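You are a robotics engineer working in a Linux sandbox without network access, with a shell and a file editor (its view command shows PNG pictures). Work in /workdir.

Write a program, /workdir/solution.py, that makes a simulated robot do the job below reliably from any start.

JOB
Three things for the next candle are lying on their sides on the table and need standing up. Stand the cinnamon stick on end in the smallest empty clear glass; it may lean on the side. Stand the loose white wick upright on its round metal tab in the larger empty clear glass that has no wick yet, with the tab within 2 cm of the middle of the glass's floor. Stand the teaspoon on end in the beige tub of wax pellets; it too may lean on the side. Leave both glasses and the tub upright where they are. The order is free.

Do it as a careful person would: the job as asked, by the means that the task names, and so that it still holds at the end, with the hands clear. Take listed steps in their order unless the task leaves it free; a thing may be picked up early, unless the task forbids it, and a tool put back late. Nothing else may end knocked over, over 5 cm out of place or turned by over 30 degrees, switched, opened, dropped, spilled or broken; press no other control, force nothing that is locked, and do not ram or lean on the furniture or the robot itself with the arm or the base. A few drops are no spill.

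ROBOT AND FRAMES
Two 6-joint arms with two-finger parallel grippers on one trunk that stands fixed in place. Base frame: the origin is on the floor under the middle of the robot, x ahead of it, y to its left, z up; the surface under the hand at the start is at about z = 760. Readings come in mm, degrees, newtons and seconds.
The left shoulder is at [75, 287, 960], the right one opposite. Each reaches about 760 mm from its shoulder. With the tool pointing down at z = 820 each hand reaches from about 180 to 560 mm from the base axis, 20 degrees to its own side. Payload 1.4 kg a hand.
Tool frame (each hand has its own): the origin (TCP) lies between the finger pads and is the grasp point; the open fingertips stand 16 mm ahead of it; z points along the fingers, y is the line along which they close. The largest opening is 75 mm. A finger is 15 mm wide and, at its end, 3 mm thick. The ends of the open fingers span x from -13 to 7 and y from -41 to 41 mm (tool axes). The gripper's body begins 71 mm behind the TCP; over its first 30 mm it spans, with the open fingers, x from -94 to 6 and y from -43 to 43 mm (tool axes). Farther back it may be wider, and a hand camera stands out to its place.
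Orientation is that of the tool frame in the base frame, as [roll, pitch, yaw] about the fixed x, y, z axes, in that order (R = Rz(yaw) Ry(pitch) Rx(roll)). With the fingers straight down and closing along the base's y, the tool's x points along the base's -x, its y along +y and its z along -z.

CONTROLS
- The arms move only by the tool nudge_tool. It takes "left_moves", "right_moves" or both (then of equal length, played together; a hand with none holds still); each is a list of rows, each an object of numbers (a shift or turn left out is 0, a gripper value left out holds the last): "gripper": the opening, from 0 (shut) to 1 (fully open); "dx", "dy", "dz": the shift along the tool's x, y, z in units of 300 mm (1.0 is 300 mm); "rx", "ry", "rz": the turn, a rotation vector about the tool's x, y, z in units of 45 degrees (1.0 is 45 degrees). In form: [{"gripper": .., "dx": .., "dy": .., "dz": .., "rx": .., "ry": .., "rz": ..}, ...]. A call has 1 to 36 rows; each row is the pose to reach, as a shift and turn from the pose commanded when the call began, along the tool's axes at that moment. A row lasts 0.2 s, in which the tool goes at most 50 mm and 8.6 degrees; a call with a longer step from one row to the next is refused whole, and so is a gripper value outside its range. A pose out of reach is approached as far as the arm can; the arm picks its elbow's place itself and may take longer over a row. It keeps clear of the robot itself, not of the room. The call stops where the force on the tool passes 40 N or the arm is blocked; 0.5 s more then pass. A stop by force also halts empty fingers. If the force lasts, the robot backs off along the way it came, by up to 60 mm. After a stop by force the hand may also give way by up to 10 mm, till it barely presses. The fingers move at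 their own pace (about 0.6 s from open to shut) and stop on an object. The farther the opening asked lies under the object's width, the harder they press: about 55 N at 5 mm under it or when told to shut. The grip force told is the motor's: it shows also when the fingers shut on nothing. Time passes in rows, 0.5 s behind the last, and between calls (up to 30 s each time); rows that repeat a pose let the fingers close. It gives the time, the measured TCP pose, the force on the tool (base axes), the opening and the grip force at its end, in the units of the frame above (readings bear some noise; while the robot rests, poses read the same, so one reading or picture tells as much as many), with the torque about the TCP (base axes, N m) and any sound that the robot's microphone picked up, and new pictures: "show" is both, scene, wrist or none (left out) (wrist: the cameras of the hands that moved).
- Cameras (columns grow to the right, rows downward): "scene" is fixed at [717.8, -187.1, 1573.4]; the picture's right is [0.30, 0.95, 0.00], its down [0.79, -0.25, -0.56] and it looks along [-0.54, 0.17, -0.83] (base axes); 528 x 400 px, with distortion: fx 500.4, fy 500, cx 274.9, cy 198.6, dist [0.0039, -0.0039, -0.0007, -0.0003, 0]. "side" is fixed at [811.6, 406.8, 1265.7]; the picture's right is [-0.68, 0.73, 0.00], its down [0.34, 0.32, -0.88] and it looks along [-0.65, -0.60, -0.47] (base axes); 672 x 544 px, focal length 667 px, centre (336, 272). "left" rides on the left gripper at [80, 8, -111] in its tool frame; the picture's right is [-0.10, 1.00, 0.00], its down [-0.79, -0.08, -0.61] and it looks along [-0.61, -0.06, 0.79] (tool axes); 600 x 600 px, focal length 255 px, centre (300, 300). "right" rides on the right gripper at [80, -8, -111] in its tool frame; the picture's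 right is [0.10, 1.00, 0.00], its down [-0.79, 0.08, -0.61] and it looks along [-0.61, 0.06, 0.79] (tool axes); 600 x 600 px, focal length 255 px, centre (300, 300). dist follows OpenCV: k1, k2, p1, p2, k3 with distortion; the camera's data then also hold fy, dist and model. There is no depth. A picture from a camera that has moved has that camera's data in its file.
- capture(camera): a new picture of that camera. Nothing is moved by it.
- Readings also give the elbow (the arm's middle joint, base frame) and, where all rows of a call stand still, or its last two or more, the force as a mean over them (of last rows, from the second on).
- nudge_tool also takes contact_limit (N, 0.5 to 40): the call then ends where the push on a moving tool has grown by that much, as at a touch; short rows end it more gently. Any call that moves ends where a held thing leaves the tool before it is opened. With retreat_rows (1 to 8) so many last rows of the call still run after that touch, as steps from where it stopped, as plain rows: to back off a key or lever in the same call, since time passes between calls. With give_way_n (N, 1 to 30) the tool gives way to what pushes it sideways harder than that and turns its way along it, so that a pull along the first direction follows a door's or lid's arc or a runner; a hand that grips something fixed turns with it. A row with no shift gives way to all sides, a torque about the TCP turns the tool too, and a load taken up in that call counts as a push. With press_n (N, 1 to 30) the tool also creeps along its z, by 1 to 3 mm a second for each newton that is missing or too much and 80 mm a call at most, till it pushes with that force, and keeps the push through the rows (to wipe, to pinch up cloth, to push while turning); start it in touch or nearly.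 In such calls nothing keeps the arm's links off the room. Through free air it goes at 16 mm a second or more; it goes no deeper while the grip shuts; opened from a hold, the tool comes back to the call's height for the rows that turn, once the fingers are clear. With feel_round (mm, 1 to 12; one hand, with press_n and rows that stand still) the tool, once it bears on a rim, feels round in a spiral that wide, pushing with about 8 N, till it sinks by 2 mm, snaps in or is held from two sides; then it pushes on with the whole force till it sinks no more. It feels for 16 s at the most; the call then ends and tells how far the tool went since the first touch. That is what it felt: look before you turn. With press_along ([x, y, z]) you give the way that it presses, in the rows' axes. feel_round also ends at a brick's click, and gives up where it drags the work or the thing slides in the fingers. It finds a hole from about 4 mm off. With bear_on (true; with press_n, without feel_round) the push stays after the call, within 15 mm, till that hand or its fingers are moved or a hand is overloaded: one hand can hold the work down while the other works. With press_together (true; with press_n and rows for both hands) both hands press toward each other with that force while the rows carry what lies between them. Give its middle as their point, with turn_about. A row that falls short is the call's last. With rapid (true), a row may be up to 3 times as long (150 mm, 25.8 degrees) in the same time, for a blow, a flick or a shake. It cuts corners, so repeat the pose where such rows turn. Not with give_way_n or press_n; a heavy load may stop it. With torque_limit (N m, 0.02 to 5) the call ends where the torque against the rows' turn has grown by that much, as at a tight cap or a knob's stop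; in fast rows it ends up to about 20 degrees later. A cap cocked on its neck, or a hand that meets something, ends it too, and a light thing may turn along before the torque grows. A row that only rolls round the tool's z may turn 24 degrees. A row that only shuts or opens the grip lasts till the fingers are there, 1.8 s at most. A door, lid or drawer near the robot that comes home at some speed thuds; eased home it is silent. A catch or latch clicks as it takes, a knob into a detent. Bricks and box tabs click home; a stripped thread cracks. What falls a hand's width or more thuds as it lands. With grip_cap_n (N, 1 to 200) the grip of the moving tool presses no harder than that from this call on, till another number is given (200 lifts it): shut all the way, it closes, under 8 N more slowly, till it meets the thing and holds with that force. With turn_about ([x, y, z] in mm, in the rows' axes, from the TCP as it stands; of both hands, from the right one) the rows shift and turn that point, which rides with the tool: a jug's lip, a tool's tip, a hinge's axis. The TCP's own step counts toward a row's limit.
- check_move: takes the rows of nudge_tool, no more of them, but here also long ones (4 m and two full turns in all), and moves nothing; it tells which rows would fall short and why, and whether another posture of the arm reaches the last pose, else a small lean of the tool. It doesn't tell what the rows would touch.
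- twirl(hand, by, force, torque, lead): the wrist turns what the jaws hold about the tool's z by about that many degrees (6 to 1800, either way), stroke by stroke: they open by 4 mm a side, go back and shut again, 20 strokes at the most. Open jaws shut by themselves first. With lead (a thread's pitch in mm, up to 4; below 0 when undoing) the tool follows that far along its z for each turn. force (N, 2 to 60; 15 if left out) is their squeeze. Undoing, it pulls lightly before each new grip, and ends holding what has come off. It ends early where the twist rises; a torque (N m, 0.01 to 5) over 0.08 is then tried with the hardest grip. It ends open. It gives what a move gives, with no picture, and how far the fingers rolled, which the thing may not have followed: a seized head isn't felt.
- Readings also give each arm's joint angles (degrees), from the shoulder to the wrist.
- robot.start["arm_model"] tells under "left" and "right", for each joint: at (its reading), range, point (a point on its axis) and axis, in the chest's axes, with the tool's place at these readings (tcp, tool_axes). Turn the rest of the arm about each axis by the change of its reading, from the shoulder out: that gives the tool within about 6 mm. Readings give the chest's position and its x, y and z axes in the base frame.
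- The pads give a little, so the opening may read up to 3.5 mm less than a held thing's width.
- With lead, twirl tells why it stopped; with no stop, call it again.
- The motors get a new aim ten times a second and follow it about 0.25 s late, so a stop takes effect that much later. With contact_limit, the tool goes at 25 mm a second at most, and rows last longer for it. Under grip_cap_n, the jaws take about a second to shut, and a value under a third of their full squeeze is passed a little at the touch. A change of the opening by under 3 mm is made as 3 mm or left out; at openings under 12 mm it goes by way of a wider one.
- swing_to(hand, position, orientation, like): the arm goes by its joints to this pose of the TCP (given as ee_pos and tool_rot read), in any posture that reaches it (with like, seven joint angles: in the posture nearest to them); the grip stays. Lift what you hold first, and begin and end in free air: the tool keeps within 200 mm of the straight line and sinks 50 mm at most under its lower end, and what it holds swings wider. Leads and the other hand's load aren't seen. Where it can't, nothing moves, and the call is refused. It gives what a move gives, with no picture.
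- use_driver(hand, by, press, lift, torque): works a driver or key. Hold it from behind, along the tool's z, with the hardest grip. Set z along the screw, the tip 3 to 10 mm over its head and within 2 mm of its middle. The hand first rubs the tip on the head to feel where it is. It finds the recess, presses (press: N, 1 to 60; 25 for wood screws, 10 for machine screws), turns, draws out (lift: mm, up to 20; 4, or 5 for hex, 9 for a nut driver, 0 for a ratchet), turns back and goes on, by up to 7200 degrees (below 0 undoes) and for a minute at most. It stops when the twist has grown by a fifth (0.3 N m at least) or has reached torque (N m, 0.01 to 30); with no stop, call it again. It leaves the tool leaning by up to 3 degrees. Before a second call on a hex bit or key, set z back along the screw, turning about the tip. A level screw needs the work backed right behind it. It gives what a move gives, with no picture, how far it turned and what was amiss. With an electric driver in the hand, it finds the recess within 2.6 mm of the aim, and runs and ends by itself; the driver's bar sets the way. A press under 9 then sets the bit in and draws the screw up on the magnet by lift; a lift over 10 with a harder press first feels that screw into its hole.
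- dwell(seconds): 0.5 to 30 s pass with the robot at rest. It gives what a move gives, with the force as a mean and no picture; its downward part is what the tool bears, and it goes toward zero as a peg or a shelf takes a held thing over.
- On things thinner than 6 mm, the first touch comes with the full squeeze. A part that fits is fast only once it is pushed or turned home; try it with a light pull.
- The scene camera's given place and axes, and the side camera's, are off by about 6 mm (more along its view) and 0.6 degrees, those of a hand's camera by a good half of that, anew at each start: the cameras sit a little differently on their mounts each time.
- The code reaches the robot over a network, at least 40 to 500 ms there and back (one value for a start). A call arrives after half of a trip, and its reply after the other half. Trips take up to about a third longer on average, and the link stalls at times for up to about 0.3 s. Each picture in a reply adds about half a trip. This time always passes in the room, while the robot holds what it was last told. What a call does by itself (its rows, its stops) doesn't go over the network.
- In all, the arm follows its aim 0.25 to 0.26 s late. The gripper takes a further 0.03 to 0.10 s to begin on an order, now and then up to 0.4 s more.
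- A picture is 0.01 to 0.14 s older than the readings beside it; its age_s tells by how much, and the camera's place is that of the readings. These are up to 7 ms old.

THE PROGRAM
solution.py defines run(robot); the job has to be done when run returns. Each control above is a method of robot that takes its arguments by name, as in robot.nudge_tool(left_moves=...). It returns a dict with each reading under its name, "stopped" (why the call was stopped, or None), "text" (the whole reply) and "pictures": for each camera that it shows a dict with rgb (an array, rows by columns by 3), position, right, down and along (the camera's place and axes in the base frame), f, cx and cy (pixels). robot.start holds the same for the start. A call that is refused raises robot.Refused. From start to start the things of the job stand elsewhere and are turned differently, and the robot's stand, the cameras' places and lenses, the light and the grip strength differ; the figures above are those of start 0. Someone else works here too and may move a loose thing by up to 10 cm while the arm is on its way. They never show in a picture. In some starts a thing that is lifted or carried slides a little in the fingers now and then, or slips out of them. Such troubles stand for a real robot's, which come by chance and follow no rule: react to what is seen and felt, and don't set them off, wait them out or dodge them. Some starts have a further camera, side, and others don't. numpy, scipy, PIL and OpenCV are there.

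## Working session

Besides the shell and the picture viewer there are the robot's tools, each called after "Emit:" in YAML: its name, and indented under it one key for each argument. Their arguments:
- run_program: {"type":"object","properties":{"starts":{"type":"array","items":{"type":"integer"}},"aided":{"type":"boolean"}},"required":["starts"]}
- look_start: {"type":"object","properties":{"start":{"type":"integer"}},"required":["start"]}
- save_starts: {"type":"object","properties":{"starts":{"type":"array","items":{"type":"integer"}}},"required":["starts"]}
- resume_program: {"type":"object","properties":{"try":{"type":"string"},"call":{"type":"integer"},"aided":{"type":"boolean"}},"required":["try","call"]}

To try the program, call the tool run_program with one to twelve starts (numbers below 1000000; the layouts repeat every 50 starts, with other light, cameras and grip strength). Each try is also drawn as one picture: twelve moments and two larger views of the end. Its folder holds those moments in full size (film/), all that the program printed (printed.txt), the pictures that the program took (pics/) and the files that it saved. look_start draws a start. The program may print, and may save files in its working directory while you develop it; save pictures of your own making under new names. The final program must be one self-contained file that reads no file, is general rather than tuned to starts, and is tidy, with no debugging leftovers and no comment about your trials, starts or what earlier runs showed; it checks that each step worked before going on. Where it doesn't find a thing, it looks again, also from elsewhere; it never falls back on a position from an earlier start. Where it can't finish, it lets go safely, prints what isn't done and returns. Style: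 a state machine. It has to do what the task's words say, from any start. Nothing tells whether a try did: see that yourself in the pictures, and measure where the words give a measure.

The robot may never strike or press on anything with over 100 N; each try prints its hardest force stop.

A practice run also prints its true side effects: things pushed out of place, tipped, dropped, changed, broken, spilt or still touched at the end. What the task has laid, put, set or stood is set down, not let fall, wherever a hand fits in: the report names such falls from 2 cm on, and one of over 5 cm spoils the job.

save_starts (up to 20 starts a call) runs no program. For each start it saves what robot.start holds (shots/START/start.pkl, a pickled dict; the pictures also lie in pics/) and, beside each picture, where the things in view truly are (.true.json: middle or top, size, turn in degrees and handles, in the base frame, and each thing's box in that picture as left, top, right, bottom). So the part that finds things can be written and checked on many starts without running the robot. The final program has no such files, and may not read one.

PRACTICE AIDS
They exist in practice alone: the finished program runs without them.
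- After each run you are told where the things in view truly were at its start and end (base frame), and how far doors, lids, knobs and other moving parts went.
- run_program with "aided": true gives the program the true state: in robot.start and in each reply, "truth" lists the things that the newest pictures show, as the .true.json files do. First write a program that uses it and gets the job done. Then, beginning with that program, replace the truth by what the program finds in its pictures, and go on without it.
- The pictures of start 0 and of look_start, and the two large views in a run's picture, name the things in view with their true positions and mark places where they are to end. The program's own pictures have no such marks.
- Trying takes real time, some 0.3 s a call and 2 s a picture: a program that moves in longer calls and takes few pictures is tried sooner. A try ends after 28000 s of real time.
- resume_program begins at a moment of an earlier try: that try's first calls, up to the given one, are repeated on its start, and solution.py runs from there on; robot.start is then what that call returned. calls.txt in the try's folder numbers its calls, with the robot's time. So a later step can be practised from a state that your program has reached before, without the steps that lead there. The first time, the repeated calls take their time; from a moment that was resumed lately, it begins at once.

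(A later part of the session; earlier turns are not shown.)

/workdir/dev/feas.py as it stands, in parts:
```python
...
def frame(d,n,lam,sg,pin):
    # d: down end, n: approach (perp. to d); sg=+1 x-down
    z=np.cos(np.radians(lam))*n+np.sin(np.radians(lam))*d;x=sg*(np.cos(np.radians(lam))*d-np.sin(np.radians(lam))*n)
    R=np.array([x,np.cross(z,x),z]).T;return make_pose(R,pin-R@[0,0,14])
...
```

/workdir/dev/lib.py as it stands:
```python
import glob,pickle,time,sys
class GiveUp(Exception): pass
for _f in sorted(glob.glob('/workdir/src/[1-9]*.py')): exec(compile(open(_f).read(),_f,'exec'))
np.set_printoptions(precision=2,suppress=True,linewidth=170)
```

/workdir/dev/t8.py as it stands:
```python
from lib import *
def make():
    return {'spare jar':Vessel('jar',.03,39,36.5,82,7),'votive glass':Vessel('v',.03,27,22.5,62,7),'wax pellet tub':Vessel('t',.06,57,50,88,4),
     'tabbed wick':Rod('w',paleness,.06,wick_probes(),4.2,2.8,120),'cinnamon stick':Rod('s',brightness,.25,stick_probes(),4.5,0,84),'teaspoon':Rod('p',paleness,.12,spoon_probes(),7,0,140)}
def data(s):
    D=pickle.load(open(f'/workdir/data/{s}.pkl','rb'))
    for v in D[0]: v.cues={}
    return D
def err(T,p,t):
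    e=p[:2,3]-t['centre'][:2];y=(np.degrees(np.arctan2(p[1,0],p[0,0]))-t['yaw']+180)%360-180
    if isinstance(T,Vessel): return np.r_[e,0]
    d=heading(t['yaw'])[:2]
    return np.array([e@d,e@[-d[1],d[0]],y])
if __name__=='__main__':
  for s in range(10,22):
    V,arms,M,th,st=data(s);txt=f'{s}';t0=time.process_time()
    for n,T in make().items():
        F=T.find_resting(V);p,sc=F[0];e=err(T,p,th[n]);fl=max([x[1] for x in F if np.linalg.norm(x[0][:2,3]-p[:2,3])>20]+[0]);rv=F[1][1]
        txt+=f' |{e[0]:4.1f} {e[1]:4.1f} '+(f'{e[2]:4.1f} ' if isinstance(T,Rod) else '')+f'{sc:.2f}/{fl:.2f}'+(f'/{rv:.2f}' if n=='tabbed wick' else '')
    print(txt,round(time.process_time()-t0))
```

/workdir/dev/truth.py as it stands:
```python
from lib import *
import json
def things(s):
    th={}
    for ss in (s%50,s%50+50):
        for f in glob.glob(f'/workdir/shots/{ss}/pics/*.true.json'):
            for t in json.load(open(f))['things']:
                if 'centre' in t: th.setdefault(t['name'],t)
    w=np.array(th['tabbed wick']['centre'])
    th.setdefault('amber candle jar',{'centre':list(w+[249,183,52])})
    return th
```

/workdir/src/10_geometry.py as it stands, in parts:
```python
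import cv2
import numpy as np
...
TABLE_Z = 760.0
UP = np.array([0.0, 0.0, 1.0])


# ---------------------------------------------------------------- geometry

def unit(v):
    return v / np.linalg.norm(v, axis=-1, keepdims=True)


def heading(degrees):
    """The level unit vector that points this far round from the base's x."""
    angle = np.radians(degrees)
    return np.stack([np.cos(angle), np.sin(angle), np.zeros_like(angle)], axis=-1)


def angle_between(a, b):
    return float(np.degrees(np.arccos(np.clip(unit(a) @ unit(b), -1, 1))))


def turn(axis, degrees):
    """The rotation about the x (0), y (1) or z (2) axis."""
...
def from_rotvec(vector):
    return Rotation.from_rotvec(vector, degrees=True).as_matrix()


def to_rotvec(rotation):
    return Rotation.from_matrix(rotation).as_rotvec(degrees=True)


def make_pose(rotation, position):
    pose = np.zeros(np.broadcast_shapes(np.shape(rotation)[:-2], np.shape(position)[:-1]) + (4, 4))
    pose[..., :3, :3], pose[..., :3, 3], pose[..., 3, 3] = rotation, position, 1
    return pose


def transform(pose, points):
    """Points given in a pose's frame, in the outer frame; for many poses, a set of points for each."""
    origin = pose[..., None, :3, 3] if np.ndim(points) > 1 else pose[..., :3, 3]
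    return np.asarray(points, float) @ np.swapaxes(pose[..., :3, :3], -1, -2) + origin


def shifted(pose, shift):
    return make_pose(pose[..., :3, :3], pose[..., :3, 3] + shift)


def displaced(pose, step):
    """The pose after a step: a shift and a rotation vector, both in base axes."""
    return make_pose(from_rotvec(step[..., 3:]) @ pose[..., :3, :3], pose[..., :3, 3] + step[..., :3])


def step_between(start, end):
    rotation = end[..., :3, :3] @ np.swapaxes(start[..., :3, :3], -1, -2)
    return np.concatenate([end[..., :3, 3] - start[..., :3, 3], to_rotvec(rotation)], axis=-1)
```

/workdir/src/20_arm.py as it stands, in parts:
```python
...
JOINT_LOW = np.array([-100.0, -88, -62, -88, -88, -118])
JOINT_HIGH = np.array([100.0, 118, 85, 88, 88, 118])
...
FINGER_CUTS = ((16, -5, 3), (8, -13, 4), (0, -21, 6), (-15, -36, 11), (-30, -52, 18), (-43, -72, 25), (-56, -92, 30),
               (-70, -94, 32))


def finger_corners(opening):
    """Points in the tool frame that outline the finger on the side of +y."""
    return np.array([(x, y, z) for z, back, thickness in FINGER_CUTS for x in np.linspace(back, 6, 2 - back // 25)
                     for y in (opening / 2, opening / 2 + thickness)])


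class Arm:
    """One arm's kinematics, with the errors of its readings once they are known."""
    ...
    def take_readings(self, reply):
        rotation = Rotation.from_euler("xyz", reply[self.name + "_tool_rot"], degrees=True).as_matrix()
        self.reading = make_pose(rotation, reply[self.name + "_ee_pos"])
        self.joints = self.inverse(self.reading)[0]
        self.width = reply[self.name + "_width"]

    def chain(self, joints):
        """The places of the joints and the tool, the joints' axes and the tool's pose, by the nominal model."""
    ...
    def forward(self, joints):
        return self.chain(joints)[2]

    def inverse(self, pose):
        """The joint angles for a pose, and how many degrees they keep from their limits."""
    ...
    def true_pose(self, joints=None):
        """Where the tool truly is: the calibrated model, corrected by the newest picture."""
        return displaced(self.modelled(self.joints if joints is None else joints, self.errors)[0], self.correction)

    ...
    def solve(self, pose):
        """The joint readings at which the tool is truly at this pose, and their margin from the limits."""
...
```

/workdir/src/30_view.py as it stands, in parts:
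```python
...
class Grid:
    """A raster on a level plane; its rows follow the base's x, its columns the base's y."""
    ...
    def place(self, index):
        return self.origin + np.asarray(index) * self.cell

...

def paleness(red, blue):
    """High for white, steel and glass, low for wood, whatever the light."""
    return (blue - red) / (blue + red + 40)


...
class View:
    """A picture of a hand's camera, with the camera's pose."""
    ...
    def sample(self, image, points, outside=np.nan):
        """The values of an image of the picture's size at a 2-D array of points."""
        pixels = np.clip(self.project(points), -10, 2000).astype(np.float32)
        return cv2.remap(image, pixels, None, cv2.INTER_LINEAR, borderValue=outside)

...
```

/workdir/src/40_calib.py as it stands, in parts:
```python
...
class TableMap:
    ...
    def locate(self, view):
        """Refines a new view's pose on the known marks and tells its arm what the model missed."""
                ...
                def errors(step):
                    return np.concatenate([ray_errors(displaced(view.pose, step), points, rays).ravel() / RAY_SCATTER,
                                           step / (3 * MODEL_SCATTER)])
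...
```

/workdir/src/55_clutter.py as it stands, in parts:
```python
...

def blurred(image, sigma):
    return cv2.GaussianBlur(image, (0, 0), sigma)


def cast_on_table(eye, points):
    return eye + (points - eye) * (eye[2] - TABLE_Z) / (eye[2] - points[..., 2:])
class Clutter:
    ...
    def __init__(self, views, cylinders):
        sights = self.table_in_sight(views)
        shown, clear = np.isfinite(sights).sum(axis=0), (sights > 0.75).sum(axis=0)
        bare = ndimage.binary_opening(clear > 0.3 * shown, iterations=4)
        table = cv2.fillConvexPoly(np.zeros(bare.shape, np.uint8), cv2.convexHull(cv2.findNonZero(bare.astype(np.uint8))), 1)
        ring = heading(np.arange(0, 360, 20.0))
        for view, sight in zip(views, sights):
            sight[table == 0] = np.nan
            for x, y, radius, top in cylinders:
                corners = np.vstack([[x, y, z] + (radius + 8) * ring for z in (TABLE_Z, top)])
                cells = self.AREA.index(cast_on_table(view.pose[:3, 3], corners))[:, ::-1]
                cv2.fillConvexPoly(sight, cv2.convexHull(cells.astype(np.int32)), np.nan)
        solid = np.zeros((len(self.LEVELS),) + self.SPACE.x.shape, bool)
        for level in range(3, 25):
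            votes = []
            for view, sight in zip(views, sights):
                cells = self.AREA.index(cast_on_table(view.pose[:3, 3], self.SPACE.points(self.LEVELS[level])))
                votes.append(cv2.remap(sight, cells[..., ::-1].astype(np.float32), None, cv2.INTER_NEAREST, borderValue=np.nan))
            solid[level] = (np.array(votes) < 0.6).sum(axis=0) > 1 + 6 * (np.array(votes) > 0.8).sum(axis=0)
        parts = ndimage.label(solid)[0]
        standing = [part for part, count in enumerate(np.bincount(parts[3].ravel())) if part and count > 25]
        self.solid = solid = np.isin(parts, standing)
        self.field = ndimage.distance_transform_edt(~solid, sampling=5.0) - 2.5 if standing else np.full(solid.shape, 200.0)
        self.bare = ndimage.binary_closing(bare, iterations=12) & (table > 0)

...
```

```bash
cd /workdir; cat > src/45_things.py <<'E'

# ---------------------------------------------------------------- finding things

MOVED_AT_MOST = 130.0


class Thing:
    """Something known by its shape: by pairs of probes, where a cue is higher on the thing than beside it.

    Its x axis runs toward the end that it is to stand on. A probe is a point (x, y, z) of its frame and
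    a step aside from there, across the line of sight, which leads to the outline of a round part.
    """

    def __init__(self, name, cue, contrast, convincing, probes, rest):
        self.name, self.cue, self.contrast, self.convincing, self.rest = name, cue, contrast, convincing, rest
        self.probes = np.array(probes, float).swapaxes(0, 1).reshape(-1, 4)
        self.pose = None

    def resting(self, x, y, yaw):
        """Its pose as it lies or stands on the table."""
        return make_pose(turn(2, yaw), np.stack([x, y, np.full_like(x, TABLE_Z)], axis=-1)) @ self.rest

    def likeness(self, poses, views):
        """For each pose, how well the pictures show the thing there, from -1 to 1."""
        total, weight = 0.0, 0.1
        for view in views:
            aside = np.cross(view.pose[:3, 3] - poses[:, :3, 3], poses[:, :3, 0])
            distance = np.linalg.norm(aside, axis=1, keepdims=True)
            aside *= np.copysign(1, (aside * poses[:, :3, 1]).sum(axis=1, keepdims=True))
            slope = self.probes[:, 3] / np.sqrt(np.maximum(distance**2 - self.probes[:, 3]**2, 1))
            points = transform(poses, self.probes[:, :3]) + slope[..., None] * aside[:, None]
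            on, beside = np.split(view.sample(view.cue(self.cue), points), 2, axis=1)
            votes = np.tanh((on - beside) / self.contrast)
            nearness = view.nearness(poses[:, :3, 3])
            total += nearness * np.nan_to_num(votes).mean(axis=1)
            weight += nearness * np.sqrt(np.isfinite(votes).mean(axis=1))
        return total / weight

    def refine(self, pose, views, spread):
        """The likeness of the pose that fits the pictures best within about this spread, and that pose."""
        generator, spread = np.random.default_rng(0), np.array(spread, float)
        for _ in range(8):
            steps = generator.normal(size=(90, 6)) * spread
            steps[0] = 0
            best = steps[np.argsort(-self.likeness(displaced(pose, steps), views))[:6]]
            pose, spread = displaced(pose, best[:3].mean(axis=0)), np.maximum(best.std(axis=0), 0.65 * spread)
        return float(self.likeness(pose[None], views)[0]), pose

    def ranked(self, poses, views, spread):
        return sorted((self.refine(pose, views, spread) for pose in poses), key=lambda found: -found[0])

    def sweep(self, views, area, z, yaws):
        """Rough resting poses within an area, from the pictures' mean as laid on the level z."""
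        cue, weight, points = 0.0, 0.1, area.points(z)
        for view in views:
            flat = view.sample(view.cue(self.cue), points)
            nearness = (view.nearness(points) * np.isfinite(flat)).astype(np.float32)
            flat = np.nan_to_num(flat) * nearness
            cue += flat - nearness * blurred(flat, 15) / (blurred(nearness, 15) + 1e-4)
            weight += nearness
        padded = np.pad(blurred(cue / weight / self.contrast, 0.8), 90)
        phases = [[np.ascontiguousarray(padded[i::2, j::2]) for j in (0, 1)] for i in (0, 1)]
        rows, columns = area.x[::2, ::2].shape
        scores = np.zeros((len(yaws), rows, columns), np.float32)
        for score, yaw in zip(scores, yaws):
            probes = transform(self.resting(90.0, 90.0, yaw), self.probes[:, :3] + self.probes[:, 3:] * [0, 1, 0])
            pairs = np.stack(np.split(probes, 2), axis=1)
            for pair in pairs[np.abs(pairs[:, 0, 2] - z) < 7, :, :2].round().astype(int):
                on, beside = (phases[i % 2][j % 2][i // 2:i // 2 + rows, j // 2:j // 2 + columns] for i, j in pair)
                score += np.clip(on - beside, -1, 1)
        poses, best = [], scores.max(axis=0)
        for _ in range(4):
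            i, j = np.unravel_index(best.argmax(), best.shape)
            cv2.circle(best, (int(j), int(i)), 12, -np.inf, -1)
            poses.append(self.resting(*area.place((2 * i, 2 * j)), yaws[scores[:, i, j].argmax()]))
        return poses

    def surroundings(self):
        """The area within which someone may have moved it."""
        return Grid(*((middle - MOVED_AT_MOST, middle + MOVED_AT_MOST) for middle in self.pose[:2, 3]))

    def accept(self, likeness, pose):
        """Takes over a pose that was found, if the pictures show the thing there well enough."""
        if likeness > self.convincing:
            self.pose = pose
        return likeness > self.convincing


class Vessel(Thing):
    """A round, open container, told by its rim, its foot and its two sides."""

    def __init__(self, name, contrast, rim_radius, foot_radius, height, floor):
        self.radius, self.top, self.floor = rim_radius, TABLE_Z + height, TABLE_Z + floor
        probes = []
        for y, z, _ in heading(np.arange(0, 360, 12.0)):
            for level, radius, step in (height, rim_radius - 1.2, 3.7), (height, rim_radius - 1.2, -4.3), (2, foot_radius - 2, 5):
                probes.append([(-level, r * y, r * z, 0) for r in (radius, radius + step)])
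        for level, radius in zip(np.linspace(6, height - 10, 12), np.linspace(foot_radius, rim_radius, 12)):
            probes += [[(-level, 0, 0, sign * r) for r in (radius - 2, radius + 3)] for sign in (-1, 1)]
        super().__init__(name, paleness, contrast, 0.2, probes, make_pose(turn(1, 90), [0, 0, 0]))

    def find(self, views, area):
        """Its likeliest poses within an area, the best first, each after its likeness."""
        known = [] if self.pose is None else [self.pose]
        return self.ranked(known + self.sweep(views, area, self.top, [0]), views, [2, 2, 0, 0, 0, 0])

    def cylinders(self):
        return [(*self.pose[:2, 3], self.radius, self.top)]

    def gaps(self, points):
        aside = np.linalg.norm(points[..., :2] - self.pose[:2, 3], axis=-1) - self.radius
        return np.hypot(np.maximum(aside, 0), np.maximum(points[..., 2] - self.top, 0))


class Rod(Thing):
    """A long thing that is to be stood on end in a vessel."""

    def __init__(self, name, cue, contrast, probes, rest, length, radii, width, pinch, vessel, tilt_limit):
        super().__init__(name, cue, contrast, 0.45, probes, rest)
        self.length, self.width, self.vessel, self.tilt_limit = length, width, vessel, tilt_limit
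        self.pinch = pinch - length / 2
        self.spine = np.linspace(-0.5, 0.5, 9)[:, None] * [length - 6, 0, 0]
        self.radii = np.interp(np.arange(9), np.linspace(0, 8, len(radii)), radii)
        self.stands, self.attempts = False, 0

    def lies(self):
        return abs(self.pose[2, 0]) < 0.3

    def tilt(self):
        return angle_between(self.pose[:3, 0], -UP)

    def foot(self):
        return transform(self.pose, [self.length / 2, 0, 0])

    def upright(self, bearing):
        """Its pose as it stands in the middle of its vessel, turned toward a bearing."""
        middle = np.append(self.vessel.pose[:2, 3], self.vessel.floor + self.length / 2)
        return make_pose(turn(2, bearing) @ turn(1, 90) @ turn(0, 180), middle)

    def find(self, views, area):
        """Its likeliest lying poses within an area, the best first, each after its likeness."""
        poses = self.sweep(views, area, TABLE_Z + self.rest[2, 3] + 1, np.arange(0, 360, 3.0))
        turned = [displaced(pose, np.array([0, 0, 0, 0, 0, 180.0])) for pose in poses]
        return self.ranked(poses + turned, views, [2, 2, 0, 0, 0, 1.5])

    def best_of(self, poses, views):
        likeness = np.concatenate([self.likeness(part, views) for part in np.array_split(poses, 1 + len(poses) // 2000)])
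        return self.ranked(poses[np.argsort(-likeness)[:6]], views, [1.5, 1.5, 1.5, 1, 1, 1])[0]

    def find_in_hand(self, views, tool, hold):
        """Its likeness and pose between the fingers, where it may have slid and turned since it was as hold says."""
        steps = np.random.default_rng(0).normal(size=(4000, 6)) * [5, 1, 5, 0.7, 10, 0.7] * np.linspace(0, 1.5, 4000)[:, None]
        pinch = make_pose(np.eye(3), PINCH_POINT)
        return self.best_of(tool @ pinch @ displaced(np.eye(4), steps) @ np.linalg.inv(pinch) @ hold, views)

    def find_in(self, vessel, views):
        """Its likeness and pose with its foot on a vessel's floor, upright or leaning."""
        generator, count = np.random.default_rng(0), 24000
        reach = vessel.radius - self.radii[-1]
        feet = heading(generator.uniform(0, 360, count)) * reach * generator.uniform(size=(count, 1))**0.7
        at_rim = heading(generator.uniform(0, 360, count)) * (vessel.radius - 2 - self.radii[2])
        axes = unit((at_rim - feet) * generator.choice([0, 0.3, 0.6, 1, 1, 1], (count, 1)) + (vessel.top - vessel.floor) * UP)
        across = unit(np.cross(axes, heading(generator.uniform(0, 360, count))))
        middles = np.append(vessel.pose[:2, 3], vessel.floor) + feet + axes * self.length / 2
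        return self.best_of(make_pose(np.stack([-axes, across, np.cross(across, axes)], axis=-1), middles), views)

    def balls(self, pose):
        return np.column_stack([transform(pose, self.spine), self.radii])

    def cylinders(self):
        return [(x, y, radius, z + 8) for x, y, z, radius in self.balls(self.pose)]

    def gaps(self, points):
        balls = self.balls(self.pose)
        return (np.linalg.norm(points[..., None, :] - balls[:, :3], axis=-1) - balls[:, 3]).min(axis=-1)


def make_wick():
    """A white string with a round metal tab at its foot; it has to stand freely in the larger glass."""
    probes = [((x, 0, 0, 0), (x, 0, 0, side)) for x in np.linspace(-58, 50, 16) for side in (-3.5, 3.5)]
    probes += [((-58.5 + step, 0, 0, 0), (-61.5 - step, 0, 0, 0)) for step in (0, 0.5, 1.5, 3, 6)]
    probes += [((58 - step, 0, 0, 0), (66 + step, 0, 0, 0)) for step in (0, 2, 5)]
    probes += [((60, 0, 0, side), (60, 0, 0, 2 * side + np.sign(side))) for side in (-5.5, -4, 4, 5.5)]
    return Rod("wick", paleness, 0.06, probes, make_pose(turn(1, -3.3), [0, 0, 5.0]), length=120, radii=(2, 2, 2, 7), width=3,
               pinch=12, vessel=Vessel("larger glass", 0.03, 39, 36.5, 82, 7), tilt_limit=8)


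def make_stick():
    """Two light rolls of bark with a dark groove between them."""
    probes = []
    for sign in (-1, 1):
        for x in np.linspace(-38, 38, 9):
            probes += [((x, 5 * sign, 3, 0), (x, 0, 3, 0)), ((x, 5 * sign, 1, 2 * sign), (x, 5 * sign, 1, 6.5 * sign))]
        probes += [((40 * sign, y, 2, 0), (45 * sign, y, 2, 0)) for y in (-6, -4, 4, 6)]
    return Rod("cinnamon stick", brightness, 0.25, probes, make_pose(np.eye(3), [0, 0, 5.0]), length=84, radii=(10, 10), width=19,
               pinch=10, vessel=Vessel("small glass", 0.03, 27, 22.5, 62, 7), tilt_limit=45)


def make_spoon():
    """A steel handle, arched toward an oval bowl that is to stand in the pellets."""
    probes = [((x, 0, z, 0), (x, 0, z, side)) for side in (-7.5, 7.5)
              for x, z in zip(np.linspace(-65, 15, 10), (-5, -4, -3, -2, 0, 2, 3, 4, 5, 4))]
    probes += [((47 + 20 * x, 11.5 * y, 2, 0), (47 + 27 * x, 18 * y, 2, 0)) for x, y, _ in heading(np.linspace(-150, 150, 15))]
    probes += [((-68 + step, 0, -5, 0), (-72 - step, 0, -5, 0)) for step in (0, 1, 3)]
    return Rod("teaspoon", paleness, 0.12, probes, make_pose(np.eye(3), [0, 0, 7.0]), length=140, radii=(6, 6, 6, 15, 10), width=9,
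               pinch=20, vessel=Vessel("tub", 0.06, 57, 50, 88, 4), tilt_limit=45)
E
python3 - <<'E'
s=open('/workdir/src/55_clutter.py').read()
s=s.replace('''def blurred(image, sigma):
    return cv2.GaussianBlur(image, (0, 0), sigma)


''','')
s=s.replace('''        parts = ndimage.label(solid)[0]
''','''        for x, y, radius, _ in cylinders:
            solid &= np.hypot(self.SPACE.x - x, self.SPACE.y - y) > radius + 8
        parts = ndimage.label(solid)[0]
''')
open('/workdir/src/55_clutter.py','w').write(s)
s=open('/workdir/src/30_view.py').read()
s=s.replace('''def paleness(''','''def blurred(image, sigma):
    return cv2.GaussianBlur(image, (0, 0), sigma)


def paleness(''')
import re
s=re.sub(r'cv2.GaussianBlur\((?!image, \(0, 0\), sigma)(.*?), \(0, 0\), ([0-9.]+)\)',r'blurred(\1, \2)',s)
open('/workdir/src/30_view.py','w').write(s)
s=open('/workdir/src/20_arm.py').read()
s=s.replace('''(-70, -94, 32))
''','''(-70, -94, 32))
PINCH_POINT = np.array([-3.0, 0.0, 13.0])
''')
open('/workdir/src/20_arm.py','w').write(s)
s=open('/workdir/src/10_geometry.py').read()
s=s.replace('''UP = np.array([0.0, 0.0, 1.0])
''','''UP = np.array([0.0, 0.0, 1.0])


class GiveUp(Exception):
    """The job cannot go on."""


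class Interrupted(Exception):
    """A move was stopped, or there is no clear way for it."""
''')
open('/workdir/src/10_geometry.py','w').write(s)
s=open('/workdir/dev/lib.py').read().replace("class GiveUp(Exception): pass\n","")
open('/workdir/dev/lib.py','w').write(s)
E
cat > src/50_motion.py <<'E'

# ---------------------------------------------------------------- moving

FULL_OPENING = 75.0


class Rig:
    """The robot's controls in terms of true poses."""

    def __init__(self, robot):
        self.robot = robot
        self.arms = [Arm(name, robot.start) for name in ("left", "right")]
        self.map = None

    def other(self, arm):
        return self.arms[arm is self.arms[0]]

    def send(self, arm, rows, **options):
        reply = self.robot.nudge_tool(**{arm.name + "_moves": rows}, **options)
        for each in self.arms:
            each.take_readings(reply)
        if reply["stopped"]:
            raise Interrupted(f"the {arm.name} arm stopped: {reply['stopped']}")

    def follow(self, arm, readings):
        """Moves through poses given as readings."""
        for first in range(0, len(readings), 34):
            steps = np.linalg.inv(arm.reading) @ np.array(readings[first:first + 34])
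            values = np.hstack([steps[:, :3, 3] / 300, to_rotvec(steps[:, :3, :3]) / 45])
            rows = [dict(zip(("dx", "dy", "dz", "rx", "ry", "rz"), row)) for row in values.tolist()]
            self.send(arm, rows + rows[-1:])

    def swing(self, arm, joints, pace=1.0):
        """Goes to these joint readings with all joints turning evenly."""
        samples = arm.forward(np.linspace(arm.joints, joints, 9))
        steps = step_between(samples[:-1], samples[1:])
        rows = 8 * max(np.linalg.norm(steps[:, :3], axis=1).max() / 36, np.linalg.norm(steps[:, 3:], axis=1).max() / 6)
        self.follow(arm, arm.forward(np.linspace(arm.joints, joints, int(rows / pace) + 3)[1:]))

    def line(self, arm, pose, stride=10.0):
        """Goes straight to a true pose, by about stride mm a row."""
        step = step_between(arm.reading, arm.forward(arm.solve(pose)[0]))
        count = int(max(np.linalg.norm(step[:3]) / stride, np.linalg.norm(step[3:]) / 4)) + 1
        self.follow(arm, displaced(arm.reading, np.linspace(0 * step, step, count + 1)[1:]))

    def settle(self, arm, pose, tolerance=1.0):
        """Takes out what the soft joints leave between the tool and a true pose."""
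        for _ in range(5):
            miss = step_between(arm.true_pose(), pose)
            if np.linalg.norm(miss[:3]) < tolerance and np.linalg.norm(miss[3:]) < 0.5 * tolerance:
                return
            self.follow(arm, [displaced(arm.reading, 0.7 * miss / max(1, np.abs(miss[:3]).max() / 30, np.abs(miss[3:]).max() / 5))])

    def touch_down(self, arm, pose, overshoot):
        """Sinks toward a pose in small steps until something bears the tool; gives its height over the pose."""
        heights = [arm.true_pose()[2, 3] - pose[2, 3]]
        while heights[-1] > -overshoot:
            step = 0.3 * step_between(arm.true_pose(), pose)
            step[2] = -2.5
            self.follow(arm, [displaced(arm.reading, step)] * 2)
            heights.append(arm.true_pose()[2, 3] - pose[2, 3])
            lag = 2.5 * (len(heights) - 1) - (heights[0] - heights[-1])
            if lag > 30 or lag > 7 and heights[-1] < 4 and heights[-3] - heights[-1] < 0.6:
                self.follow(arm, [shifted(arm.reading, 0.3 * lag * UP)])
                break
        return heights[-1]

    def grip(self, arm, opening, force=25, rows=2):
        self.send(arm, [{"gripper": opening / FULL_OPENING}] * rows, grip_cap_n=force)

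    def look(self, arm):
        view = View(self.robot.capture(camera=arm.name)["pictures"][arm.name], arm)
        if self.map is not None:
            self.map.locate(view)
        return view


def tool_pose(position, bearing=0.0, lean=0.0, roll=0.0):
    """A pose with the fingers down, leaning ahead toward the bearing and rolled about their length."""
    return make_pose(turn(2, bearing) @ turn(1, -lean) @ turn(0, roll) @ np.diag([-1.0, 1, -1]), position)
E
cat > src/60_room.py <<'E'

# ---------------------------------------------------------------- keeping clear

STAND_FRONT, STAND_TOP, WALL_Y, TRUNK_X = 175.0, 897.0, -390.0, 60.0
JOINT_MARGIN = 4.0
PARKED = np.array([0.0, 0, 0, 70, 0, 0])


def hand_balls(opening, side):
    """Balls (x, y, z, radius) in the tool frame that outline the fingers, the gripper and its camera."""
    balls = [(x, sign * y, z, 0) for x, y, z in finger_corners(opening) for sign in (-1, 1)]
    balls += [(x, y, z, 0) for x in (-94, -60, -25, 0) for y in (-47, 0, 47) for z in (-85, -105)]
    balls += [(-44, 0, -130, 32), (-44, 0, -166, 50), (20, 0, -118, 10), (50, 0, -118, 10), (89, 8 * side, -122, 21)]
    return np.array(balls, float)


def arm_balls(arm, joints, opening, load=()):
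    """The middles and radii of balls that cover an arm and its load, and which of them may touch the table."""
    balls = np.vstack([hand_balls(opening, arm.side), *load])
    places = arm.chain(joints + arm.errors[:6])[0]
    forearm = np.linspace([0, 1], [1, 0], 6) @ places[..., 2:4, :]
    middles = np.concatenate([transform(arm.true_pose(joints), balls[:, :3]), forearm], axis=-2)
    return middles, np.append(balls[:, 3], [50, 38, 38, 38, 38, 50]), np.append(balls[:, 2] > -45, [False] * 6)


class Room:
    """All that an arm has to keep clear of. A load is a set of balls in the tool frame."""

    def __init__(self, rig, things):
        self.rig, self.things, self.clutter = rig, things, None

    def gaps(self, points, skip=None):
        """The distance from each point to the nearest thing on the table."""
        solids = [thing for thing in self.things if thing.pose is not None and thing is not skip]
        solids += [self.clutter] if self.clutter else []
        return np.min([solid.gaps(points) for solid in solids] + [np.full(points.shape[:-1], 500.0)], axis=0)

    @staticmethod
    def gaps_to(arm, points, joints):
        """The distance from each point to an arm in a posture."""
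        middles, radii, _ = arm_balls(arm, joints, arm.width)
        thick = radii > 0
        thin = cKDTree(middles[~thick]).query(points)[0] - 10
        return np.minimum(thin, (np.linalg.norm(points[..., None, :] - middles[thick], axis=-1) - radii[thick]).min(axis=-1))

    def clearance(self, arm, joints, opening, load=(), skip=None, at_table=False, alone=False):
        """How far the arm keeps from the things, the table, the robot's stand and, unless alone, the other arm."""
        middles, radii, may_touch = arm_balls(arm, joints, opening, load)
        x, y, z = np.moveaxis(middles, -1, 0)
        gaps = [self.gaps(middles, skip), np.where(may_touch & at_table, np.inf, z - TABLE_Z), y - WALL_Y, x - TRUNK_X,
                np.hypot(np.maximum(x - STAND_FRONT, 0), np.maximum(z - STAND_TOP, 0))]
        if not alone:
            other = self.rig.other(arm)
            gaps.append(self.gaps_to(other, middles, other.joints) - 15)
        return (np.min(gaps, axis=0) - radii).min(axis=-1)

    def route(self, arm, start, goal, **bulk):
        """Postures through which the arm gets from the start to the goal with room to spare, or None."""
        def free(a, b, wanted):
            share = np.linspace(0, 1, 3 + int(np.abs(b - a).max() / 3))
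            gaps = self.clearance(arm, a + share[:, None] * (b - a), **bulk)
            near_ends = np.minimum(gaps[0] + 2 * wanted * share, gaps[-1] + 2 * wanted * (1 - share)) - 3
            return np.all(gaps > np.minimum(near_ends, wanted))

        if free(start, goal, 22):
            return [goal]
        spread = np.linspace(0.1, 1, 150)[:, None] * [40, 50, 50, 60, 50, 60]
        vias = (start + goal) / 2 + spread * np.random.default_rng(0).normal(size=spread.shape)
        vias = np.vstack([np.clip(vias, JOINT_LOW + 2 * JOINT_MARGIN, JOINT_HIGH - 2 * JOINT_MARGIN), PARKED])
        vias = vias[self.clearance(arm, vias, **bulk) > 35]
        for wanted in (22, 12):
            for via in vias:
                if free(start, via, wanted) and free(via, goal, wanted):
                    return [via, goal]
        return None
E
cat > src/70_plan.py <<'E'

# ---------------------------------------------------------------- planning

LIFT = 110.0
SPARE_OPENING = 20.0
BACK_OFF = 45.0
LEAST_CLEARANCE = 6.0
BEARINGS = np.arange(0.0, 360, 10)


@dataclass
class Plan:
    """How a hand is to take a rod, and where it is to lay it if it cannot stand it up from that grip."""

    arm: Arm
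    rod: Rod
    grip: np.ndarray
    lay_at: np.ndarray = None
    hold: np.ndarray = None

    def opening(self):
        return self.rod.width + SPARE_OPENING

    def grasp(self, pose=None):
        """The tool's pose for taking the rod at a pose; if the rod lies, the fingertips are on the table."""
        pose = self.rod.pose if pose is None else pose
        tool = pose @ self.grip
        tips = transform(tool, [[-5.0, 0, 16], [4, 0, 16]])[..., 2].min(axis=-1)
        return shifted(tool, np.where(np.abs(pose[..., 2, 0]) < 0.3, TABLE_Z + 1 - tips, 0)[..., None] * UP)


def grip_on(along, lean, roll=0.0, backward=False):
    """The tool's pose in a rod's frame: it pinches at x = along, with the fingers leaning toward the foot."""
    rotation = turn(0, roll) @ turn(2, 180.0 * backward) @ np.diag([1.0, -1, -1]) @ turn(1, lean)
    return make_pose(rotation, [along, 0, 0] - rotation @ PINCH_POINT)


def backed_off(tool):
    return shifted(tool, -BACK_OFF * tool[..., :3, 2])


def hover_over(rod, release):
    """The tool's pose above a release pose, with the rod's foot well over the vessel's rim."""
    return shifted(release, (rod.vessel.top - rod.vessel.floor + 28) * UP)


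class Planner:
    """Chooses arms, grips and viewpoints. Merits are positive where a choice is possible at all."""

    def __init__(self, room):
        self.room, self.arms = room, room.rig.arms

    def merit(self, arm, poses, opening, **options):
        """How comfortably the arm reaches all of a series of tool poses, for each such series."""
        joints, margin = arm.solve(np.stack(poses, axis=-3))
        merit = np.minimum(margin.min(axis=-1) - JOINT_MARGIN, 12.0)
        reached = merit > 0
        if reached.any():
            gap = self.room.clearance(arm, joints[reached], opening, alone=True, **options).min(axis=-1) - LEAST_CLEARANCE
            merit[reached] = np.minimum(merit[reached], 0.8 * gap) + 0.1 * np.clip(gap, 0, 25)
        return merit

    def grasp_merit(self, plan, grasps):
        poses = [grasps, shifted(grasps, 50 * UP), shifted(grasps, LIFT * UP)]
        return self.merit(plan.arm, poses, plan.opening(), skip=plan.rod, at_table=True)

    def release(self, plan, hold, near):
        """The best bearing at which to stand the rod up when it is held so, and its merit; near is a posture."""
        releases = plan.rod.upright(BEARINGS) @ np.linalg.inv(hold)
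        poses = [releases, hover_over(plan.rod, releases), backed_off(releases), shifted(backed_off(releases), 60 * UP)]
        merit = self.merit(plan.arm, poses, plan.opening() + 5, skip=plan.rod)
        best = np.argmax(np.where(merit > 0, merit - np.abs(plan.arm.inverse(poses[1])[0] - near).sum(axis=1) / 40, -1e3))
        return BEARINGS[best], merit[best]

    def standing_grips(self, rod, pose):
        """Plans that take the rod near its top, with the merit of standing it up from there."""
        rolls = [0.0] if abs(pose[2, 0]) < 0.3 else np.arange(0.0, 360, 20)
        for arm, lean, roll in product(self.arms, (10, 15, 20, 25, 30), rolls):
            yield Plan(arm, rod, grip_on(rod.pinch, lean, roll)), -abs(lean - 20) / 4

    def direct(self, rod):
        """The best plan that stands the rod up in one go, after its merit; or None."""
        options = []
        for plan, liking in self.standing_grips(rod, rod.pose):
            grasp = plan.grasp()
            merit = self.grasp_merit(plan, grasp[None])[0]
            if merit > 0:
                hold, lifted = np.linalg.inv(grasp) @ rod.pose, plan.arm.solve(shifted(grasp, LIFT * UP))[0]
                bearing, release_merit = self.release(plan, hold, lifted)
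                if release_merit > 0:
                    options.append((min(merit, release_merit) + liking, plan, hold, lifted, bearing))
        for merit, plan, hold, lifted, bearing in sorted(options, key=lambda option: -option[0])[:4]:
            goal = plan.arm.solve(hover_over(rod, rod.upright(bearing) @ np.linalg.inv(hold)))[0]
            if self.room.route(plan.arm, lifted, goal, opening=rod.width, load=rod.balls(hold), skip=rod, alone=True):
                return merit, plan
        return None

    def free_places(self, rod):
        """Lying poses for the rod on bare table, away from the other things."""
        x, y, yaw = np.meshgrid(np.arange(230.0, 520, 25), np.arange(-280.0, 340, 25), np.arange(0.0, 360, 15))
        poses = rod.resting(x.ravel(), y.ravel(), yaw.ravel())
        around = transform(poses, [[x, y, 0] for x in np.linspace(-0.5, 0.5, 5) * (rod.length + 50) for y in (-35, 35)])
        poses = poses[self.room.clutter.is_bare(around).all(axis=1)]
        return poses[(self.room.gaps(transform(poses, rod.spine), skip=rod) - rod.radii).min(axis=1) > 25]

    def indirect(self, rod):
        """A plan that lays the rod, as near as may be, where it can be stood up in one go; or None."""
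        places = self.free_places(rod)
        steps = step_between(rod.pose, places)
        effort = np.linalg.norm(steps[:, :3], axis=1) / 25 + np.linalg.norm(steps[:, 3:], axis=1) / 30
        places, effort = places[np.argsort(effort)[:1500]], np.sort(effort)[:1500]
        worth = np.full(len(places), -np.inf)
        for plan, liking in self.standing_grips(rod, rod.rest):
            hold = np.linalg.inv(plan.grasp(places[0])) @ places[0]
            release_merit = self.release(plan, hold, PARKED)[1]
            if release_merit > 0 and liking > -2:
                merit = self.grasp_merit(plan, plan.grasp(places))
                worth = np.maximum(worth, np.where(merit > 5, np.minimum(merit, release_merit) + liking, -np.inf))
        places, worth = places[worth > -np.inf], (worth - effort)[worth > -np.inf]
        best = -np.inf, None
        for arm, along, lean, backward in product(self.arms, (-0.15, -0.35, 0.0), (0, 15, 28), (False, True)):
            plan = Plan(arm, rod, grip_on(along * rod.length, lean, backward=backward))
            merit = self.grasp_merit(plan, plan.grasp()[None])[0]
            if merit > 0 and len(places):
                merit = np.minimum(merit, self.grasp_merit(plan, plan.grasp(places)))
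                total = np.where(merit > 0, merit + worth - lean / 10 - 15 * abs(along + 0.15), -np.inf)
                if total.max() > best[0]:
                    plan.lay_at = places[total.argmax()]
                    best = total.max(), plan
        return best[1]

    def viewpoint(self, arm, target, other_view=None, skip=None):
        """A route to a posture in which the arm's camera sees a point, from another side than a view; or None."""
        azimuth, elevation, distance, offset = (values.ravel() for values in np.meshgrid(
            np.arange(0.0, 360, 15), (35.0, 48, 62), (220.0, 280, 350, 430), (-30.0, 0, 30)))
        sight = (turn(2, azimuth) @ turn(1, elevation))[:, :, 0]
        eyes = target - distance[:, None] * sight
        poses = tool_pose(eyes, azimuth + offset, 72 - elevation)
        joints, margin = arm.solve(shifted(poses, -poses[:, :3, :3] @ arm.mount[:3, 3]))
        worth = -distance / 70 - elevation / 30 - np.abs(offset) / 60 - np.abs(joints - arm.joints).max(axis=1) / 150
        if other_view is not None:
            worth += 4 * np.abs(np.cross(unit((target - other_view.pose[:3, 3]) * [1, 1, 0]), heading(azimuth))[:, 2])
        other, rays = self.room.rig.other(arm), np.linspace(target - 70 * sight, eyes, 12, axis=1)
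        hidden = np.minimum(self.room.gaps(rays, skip), self.room.gaps_to(other, rays, other.joints)).min(axis=1)
        worth += np.minimum(hidden, 30) / 8
        usable = np.flatnonzero(margin > JOINT_MARGIN)
        usable = usable[self.room.clearance(arm, joints[usable], arm.width) > 40]
        for index in usable[np.argsort(-worth[usable])][:4]:
            route = self.room.route(arm, arm.joints, joints[index], opening=arm.width)
            if route:
                return route
        return None
E
sed -i 's/^import cv2$/from dataclasses import dataclass\nfrom itertools import product\n\nimport cv2/' src/10_geometry.py
cat > dev/t12.py <<'E'
from lib import *
from truth import things
from t8 import data
class R: pass
st=pickle.load(open('/workdir/shots/0/start.pkl','rb'));r=R();r.start=st
class FakeClutter:
    def __init__(s,w): s.w=w
    def gaps(s,p): return np.hypot(np.maximum(np.linalg.norm(p[...,:2]-s.w[:2]-[249,183],axis=-1)-85,0),np.maximum(p[...,2]-880,0))
    def is_bare(s,p): return (p[...,0]>s.w[0]-118)&(p[...,1]>s.w[1]-290)
for s in range(int(sys.argv[1]),int(sys.argv[2])):
    th=things(s)
    if 'spare jar' not in th: continue
    rig=Rig(r)
    for a in rig.arms: a.joints=PARKED.copy()
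    rods=[make_spoon(),make_stick(),make_wick()]
    for rod,n,v in zip(rods,('teaspoon','cinnamon stick','tabbed wick'),('wax pellet tub','votive glass','spare jar')):
        rod.pose=rod.resting(*th[n]['centre'][:2],th[n]['yaw']);rod.vessel.pose=rod.vessel.resting(*th[v]['centre'][:2],0)
    room=Room(rig,rods+[x.vessel for x in rods]);room.clutter=FakeClutter(np.array(th['tabbed wick']['centre']));P=Planner(room);txt=f'{s:2d}';t=time.process_time()
    for rod in rods:
        d=P.direct(rod)
        if d is None and rod.width==19: rod.pose=displaced(rod.pose,np.array([0,0,0,0,0,180.]));d=P.direct(rod)
        txt+=' | '
        if d is None:
            p=P.indirect(rod)
            if p is None: txt+='NONE';continue
            e=step_between(rod.pose,p.lay_at);txt+=f'{p.arm.name[0]}({e[0]:4.0f},{e[1]:4.0f},{e[5]:4.0f}) ';rod.pose=p.lay_at;d=P.direct(rod)
            if d is None: txt+='NONE2';continue
        txt+=f'{d[1].arm.name[0]} {d[0]:4.1f} lam{np.degrees(np.arcsin(d[1].grip[0,2])):.0f}';rod.pose=rod.upright(0)
    print(txt,f'{time.process_time()-t:.0f}s')
E
python3 dev/t12.py 0 25 > /tmp/a.txt 2>&1 & python3 dev/t12.py 25 50 > /tmp/b.txt 2>&1; wait; cat /tmp/a.txt /tmp/b.txt
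```

```text
Traceback (most recent call last):
  File "/workdir/dev/t12.py", line 20, in <module>
    d=P.direct(rod)
  File "/workdir/src/70_plan.py", line 86, in direct
    merit = self.grasp_merit(plan, grasp[None])[0]
            ~~~~~~~~~~~~~~~~^^^^^^^^^^^^^^^^^^^
  File "/workdir/src/70_plan.py", line 65, in grasp_merit
    return self.merit(plan.arm, poses, plan.opening(), skip=plan.rod, at_table=True)
           ~~~~~~~~~~^^^^^^^^^^^^^^^^^^^^^^^^^^^^^^^^^^^^^^^^^^^^^^^^^^^^^^^^^^^^^^^
  File "/workdir/src/70_plan.py", line 55, in merit
    joints, margin = arm.solve(np.stack(poses, axis=-3))
                     ~~~~~~~~~^^^^^^^^^^^^^^^^^^^^^^^^^^
  File "/workdir/src/20_arm.py", line 101, in solve
    reading = displaced(self.forward(joints), step_between(self.true_pose(joints), pose))
                                              ~~~~~~~~~~~~^^^^^^^^^^^^^^^^^^^^^^^^^^^^^^
  File "/workdir/src/10_geometry.py", line 81, in step_between
    return np.concatenate([end[..., :3, 3] - start[..., :3, 3], to_rotvec(rotation)], axis=-1)
                                                                ~~~~~~~~~^^^^^^^^^^
  File "/workdir/src/10_geometry.py", line 55, in to_rotvec
    return Rotation.from_matrix(rotation).as_rotvec(degrees=True)
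           ~~~~~~~~~~~~~~~~~~~~^^^^^^^^^^
  File "scipy/spatial/transform/_rotation.pyx", line 1128, in scipy.spatial.transform._rotation.Rotation.from_matrix
ValueError: Expected `matrix` to have shape (3, 3) or (N, 3, 3), got (1, 3, 3, 3)
Traceback (most recent call last):
  File "/workdir/dev/t12.py", line 20, in <module>
    d=P.direct(rod)
  File "/workdir/src/70_plan.py", line 86, in direct
    merit = self.grasp_merit(plan, grasp[None])[0]
            ~~~~~~~~~~~~~~~~^^^^^^^^^^^^^^^^^^^
  File "/workdir/src/70_plan.py", line 65, in grasp_merit
    return self.merit(plan.arm, poses, plan.opening(), skip=plan.rod, at_table=True)
           ~~~~~~~~~~^^^^^^^^^^^^^^^^^^^^^^^^^^^^^^^^^^^^^^^^^^^^^^^^^^^^^^^^^^^^^^^
  File "/workdir/src/70_plan.py", line 55, in merit
    joints, margin = arm.solve(np.stack(poses, axis=-3))
                     ~~~~~~~~~^^^^^^^^^^^^^^^^^^^^^^^^^^
  File "/workdir/src/20_arm.py", line 101, in solve
    reading = displaced(self.forward(joints), step_between(self.true_pose(joints), pose))
                                              ~~~~~~~~~~~~^^^^^^^^^^^^^^^^^^^^^^^^^^^^^^
  File "/workdir/src/10_geometry.py", line 81, in step_between
    return np.concatenate([end[..., :3, 3] - start[..., :3, 3], to_rotvec(rotation)], axis=-1)
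                                                                ~~~~~~~~~^^^^^^^^^^
  File "/workdir/src/10_geometry.py", line 55, in to_rotvec
    return Rotation.from_matrix(rotation).as_rotvec(degrees=True)
           ~~~~~~~~~~~~~~~~~~~~^^^^^^^^^^
  File "scipy/spatial/transform/_rotation.pyx", line 1128, in scipy.spatial.transform._rotation.Rotation.from_matrix
ValueError: Expected `matrix` to have shape (3, 3) or (N, 3, 3), got (1, 3, 3, 3)
```

```bash
cd /workdir; python3 - <<'E'
s=open('/workdir/src/10_geometry.py').read()
s=s.replace("    return Rotation.from_rotvec(vector, degrees=True).as_matrix()","    return Rotation.from_rotvec(np.reshape(vector, (-1, 3)), degrees=True).as_matrix().reshape(np.shape(vector) + (3,))")
s=s.replace("    return Rotation.from_matrix(rotation).as_rotvec(degrees=True)","    return Rotation.from_matrix(rotation.reshape(-1, 3, 3)).as_rotvec(degrees=True).reshape(rotation.shape[:-1])")
open('/workdir/src/10_geometry.py','w').write(s)
E
python3 dev/t12.py 0 25 > /tmp/a.txt 2>&1 & python3 dev/t12.py 25 50 > /tmp/b.txt 2>&1; wait; cat /tmp/a.txt /tmp/b.txt
```

```text
 0 | NONE | l(   0,  55, -15) l  3.2 lam20 | r(  20, -40, -30) l 13.7 lam20 9s
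 1 | l(   9,   9, -33) l 13.9 lam20 | l  3.2 lam20 | l(  -5,  10,  45) r 13.7 lam20 5s
 2 | l(  48,   8, -56) l 14.0 lam20 | l -1.2 lam15 | l -1.4 lam30 2s
 3 | l(  27,  49, -58) l 14.1 lam20 | r  0.5 lam25 | r(  -5,  10,  30) r 13.7 lam20 5s
 4 | NONE | r( -25,  30,   0) l  3.2 lam20 | r( -30, -15, -30) l 13.7 lam20 10s
 5 | l 12.2 lam20 | l  0.1 lam20 | l -1.4 lam30 1s
 6 | l(  57,  28,  72) l 10.7 lam25 | l(  68,-193,  25) l  3.2 lam20 | l( -30, -15, -30) l 13.7 lam20 10s
 7 | l 12.6 lam25 | l  3.2 lam20 | r( -30, -15, -45) l 13.7 lam20 2s
 8 | l(  65,  24, -61) l 13.9 lam20 | l( -34,-111,  56) r  3.2 lam20 | r( -30,  10, -30) l  9.5 lam10 11s
 9 | l(  50,  45,  58) l 13.6 lam20 | l(  -9,  11, -18) l  3.2 lam20 | l(  -5,  10,  45) r 13.3 lam20 12s
10 | l 14.0 lam20 | l  3.2 lam20 | l(  -5,  10,  45) r 13.3 lam20 5s
11 | l  7.2 lam20 | l  0.1 lam20 | l(  -5, -40, -30) l 13.7 lam20 5s
12 | l(  50,  10, -37) l 13.9 lam20 | r(   0,  55, -15) l  3.2 lam20 | r( -30,  10, -45) l  8.3 lam10 11s
13 | l 14.1 lam20 | l -2.1 lam30 | l( -30, -15, -30) l 13.7 lam20 4s
14 | l 14.1 lam20 | l -2.1 lam30 | l( -30, -15, -30) l 13.7 lam20 5s
15 | l(  14,   6,  20) l 13.9 lam20 | l  3.2 lam20 | l  2.7 lam20 2s
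16 | l  5.0 lam10 | l -2.1 lam30 | l(  -5,  10,  45) r 13.3 lam20 4s
18 | l(  29,  -3, -39) l 13.6 lam20 | r  3.2 lam20 | l(  -5,  10,  45) r 13.3 lam20 8s
19 | l  3.5 lam10 | l  0.1 lam20 | l -1.4 lam30 1s
20 | l 13.9 lam20 | l  3.2 lam20 | l  2.7 lam20 1s
21 | l 12.4 lam25 | l  3.2 lam20 | r(  -5, -15,  30) r 13.7 lam20 6s
22 | l(  11,  -4, -81) l 14.1 lam20 | l(  29,  16, -35) r  3.2 lam20 | r( -30, -15, -30) l 13.7 lam20 11s
23 | l(  42,   8,  40) l 13.9 lam20 | r -1.2 lam15 | l( -30, -15, -30) l 13.7 lam20 8s
24 | l  3.4 lam10 | l( -10,  21, -10) r  3.2 lam20 | l  2.7 lam20 4s
25 | l 12.6 lam25 | r  3.2 lam20 | l  2.7 lam20 1s
27 | l 14.0 lam20 | l  3.2 lam20 | l  2.7 lam20 1s
28 | r(  29,  55, -86) l 10.6 lam20 | l(   0,  55, -15) l  3.2 lam20 | r  2.3 lam15 8s
29 | r  7.8 lam20 | r(  -9, -10, -10) l  3.2 lam20 | l( -30, -15, -30) l 13.7 lam20 9s
30 | l(  17, -49,  14) l  9.3 lam20 | l(  28,  79,  15) l  3.2 lam20 | r( -30, -15, -30) l 12.3 lam15 11s
31 | l(  -6,  24, -65) l 13.9 lam20 | l(  -4,  17, -39) l  3.2 lam20 | l  2.7 lam20 5s
32 | l( -22,  12, -16) l 14.1 lam20 | r  3.2 lam20 | r(  -5, -15,  45) r 13.7 lam20 5s
33 | NONE | l(  10,  23, -16) l  3.0 lam20 | l -1.4 lam30 6s
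34 | l(  28,   8, -63) l 14.1 lam20 | l( -18,  58, -12) l  3.2 lam20 | l( -30, -15, -30) l 13.7 lam20 11s
35 | l(  16,  -2,  31) l 13.9 lam20 | l  3.2 lam20 | l(  -5,  10,  45) r 13.7 lam20 7s
36 | NONE | r(  97, -86, -51) r  3.2 lam20 | r( -30, -15, -30) l 13.7 lam20 11s
37 | NONE | l(  -8,  -4,  46) l  3.2 lam20 | l -1.4 lam30 5s
38 | l  1.8 lam25 | r  1.8 lam20 | l(  -5, -15, -30) l 13.7 lam20 4s
39 | l(  33,   2, -17) l 14.0 lam20 | l(  11,  -5,  -8) l  3.2 lam20 | l -1.4 lam30 6s
40 | l(  40,  41, -17) l 13.6 lam20 | r -1.2 lam15 | l( -30, -15, -30) l 13.7 lam20 8s
42 | l(  29,   2, -33) l 14.1 lam20 | l( -25,   5,  15) r  3.2 lam20 | r  2.9 lam10 9s
43 | NONE | l(  -2,   2, -52) r  3.2 lam20 | l( -30, -15, -30) l 13.7 lam20 10s
44 | r  6.3 lam20 | l  3.2 lam20 | l(  -5,  10,  45) r 13.7 lam20 4s
45 | l(  26,  24, -59) l 14.1 lam20 | r  2.1 lam20 | l( -30, -15, -30) l 13.7 lam20 8s
46 | l( -19,  16,  -6) l 10.8 lam25 | l(  10,  45, -37) r  3.2 lam20 | r( -30, -15, -30) l 13.7 lam20 10s
47 | l(  58,  34, -44) l 13.7 lam20 | l  0.1 lam20 | l -1.9 lam30 3s
48 | l 14.1 lam20 | r  3.2 lam20 | r  1.7 lam10 1s
49 | l(  34,  -2, -30) l 14.0 lam20 | l  3.2 lam20 | l -1.4 lam30 3s
```

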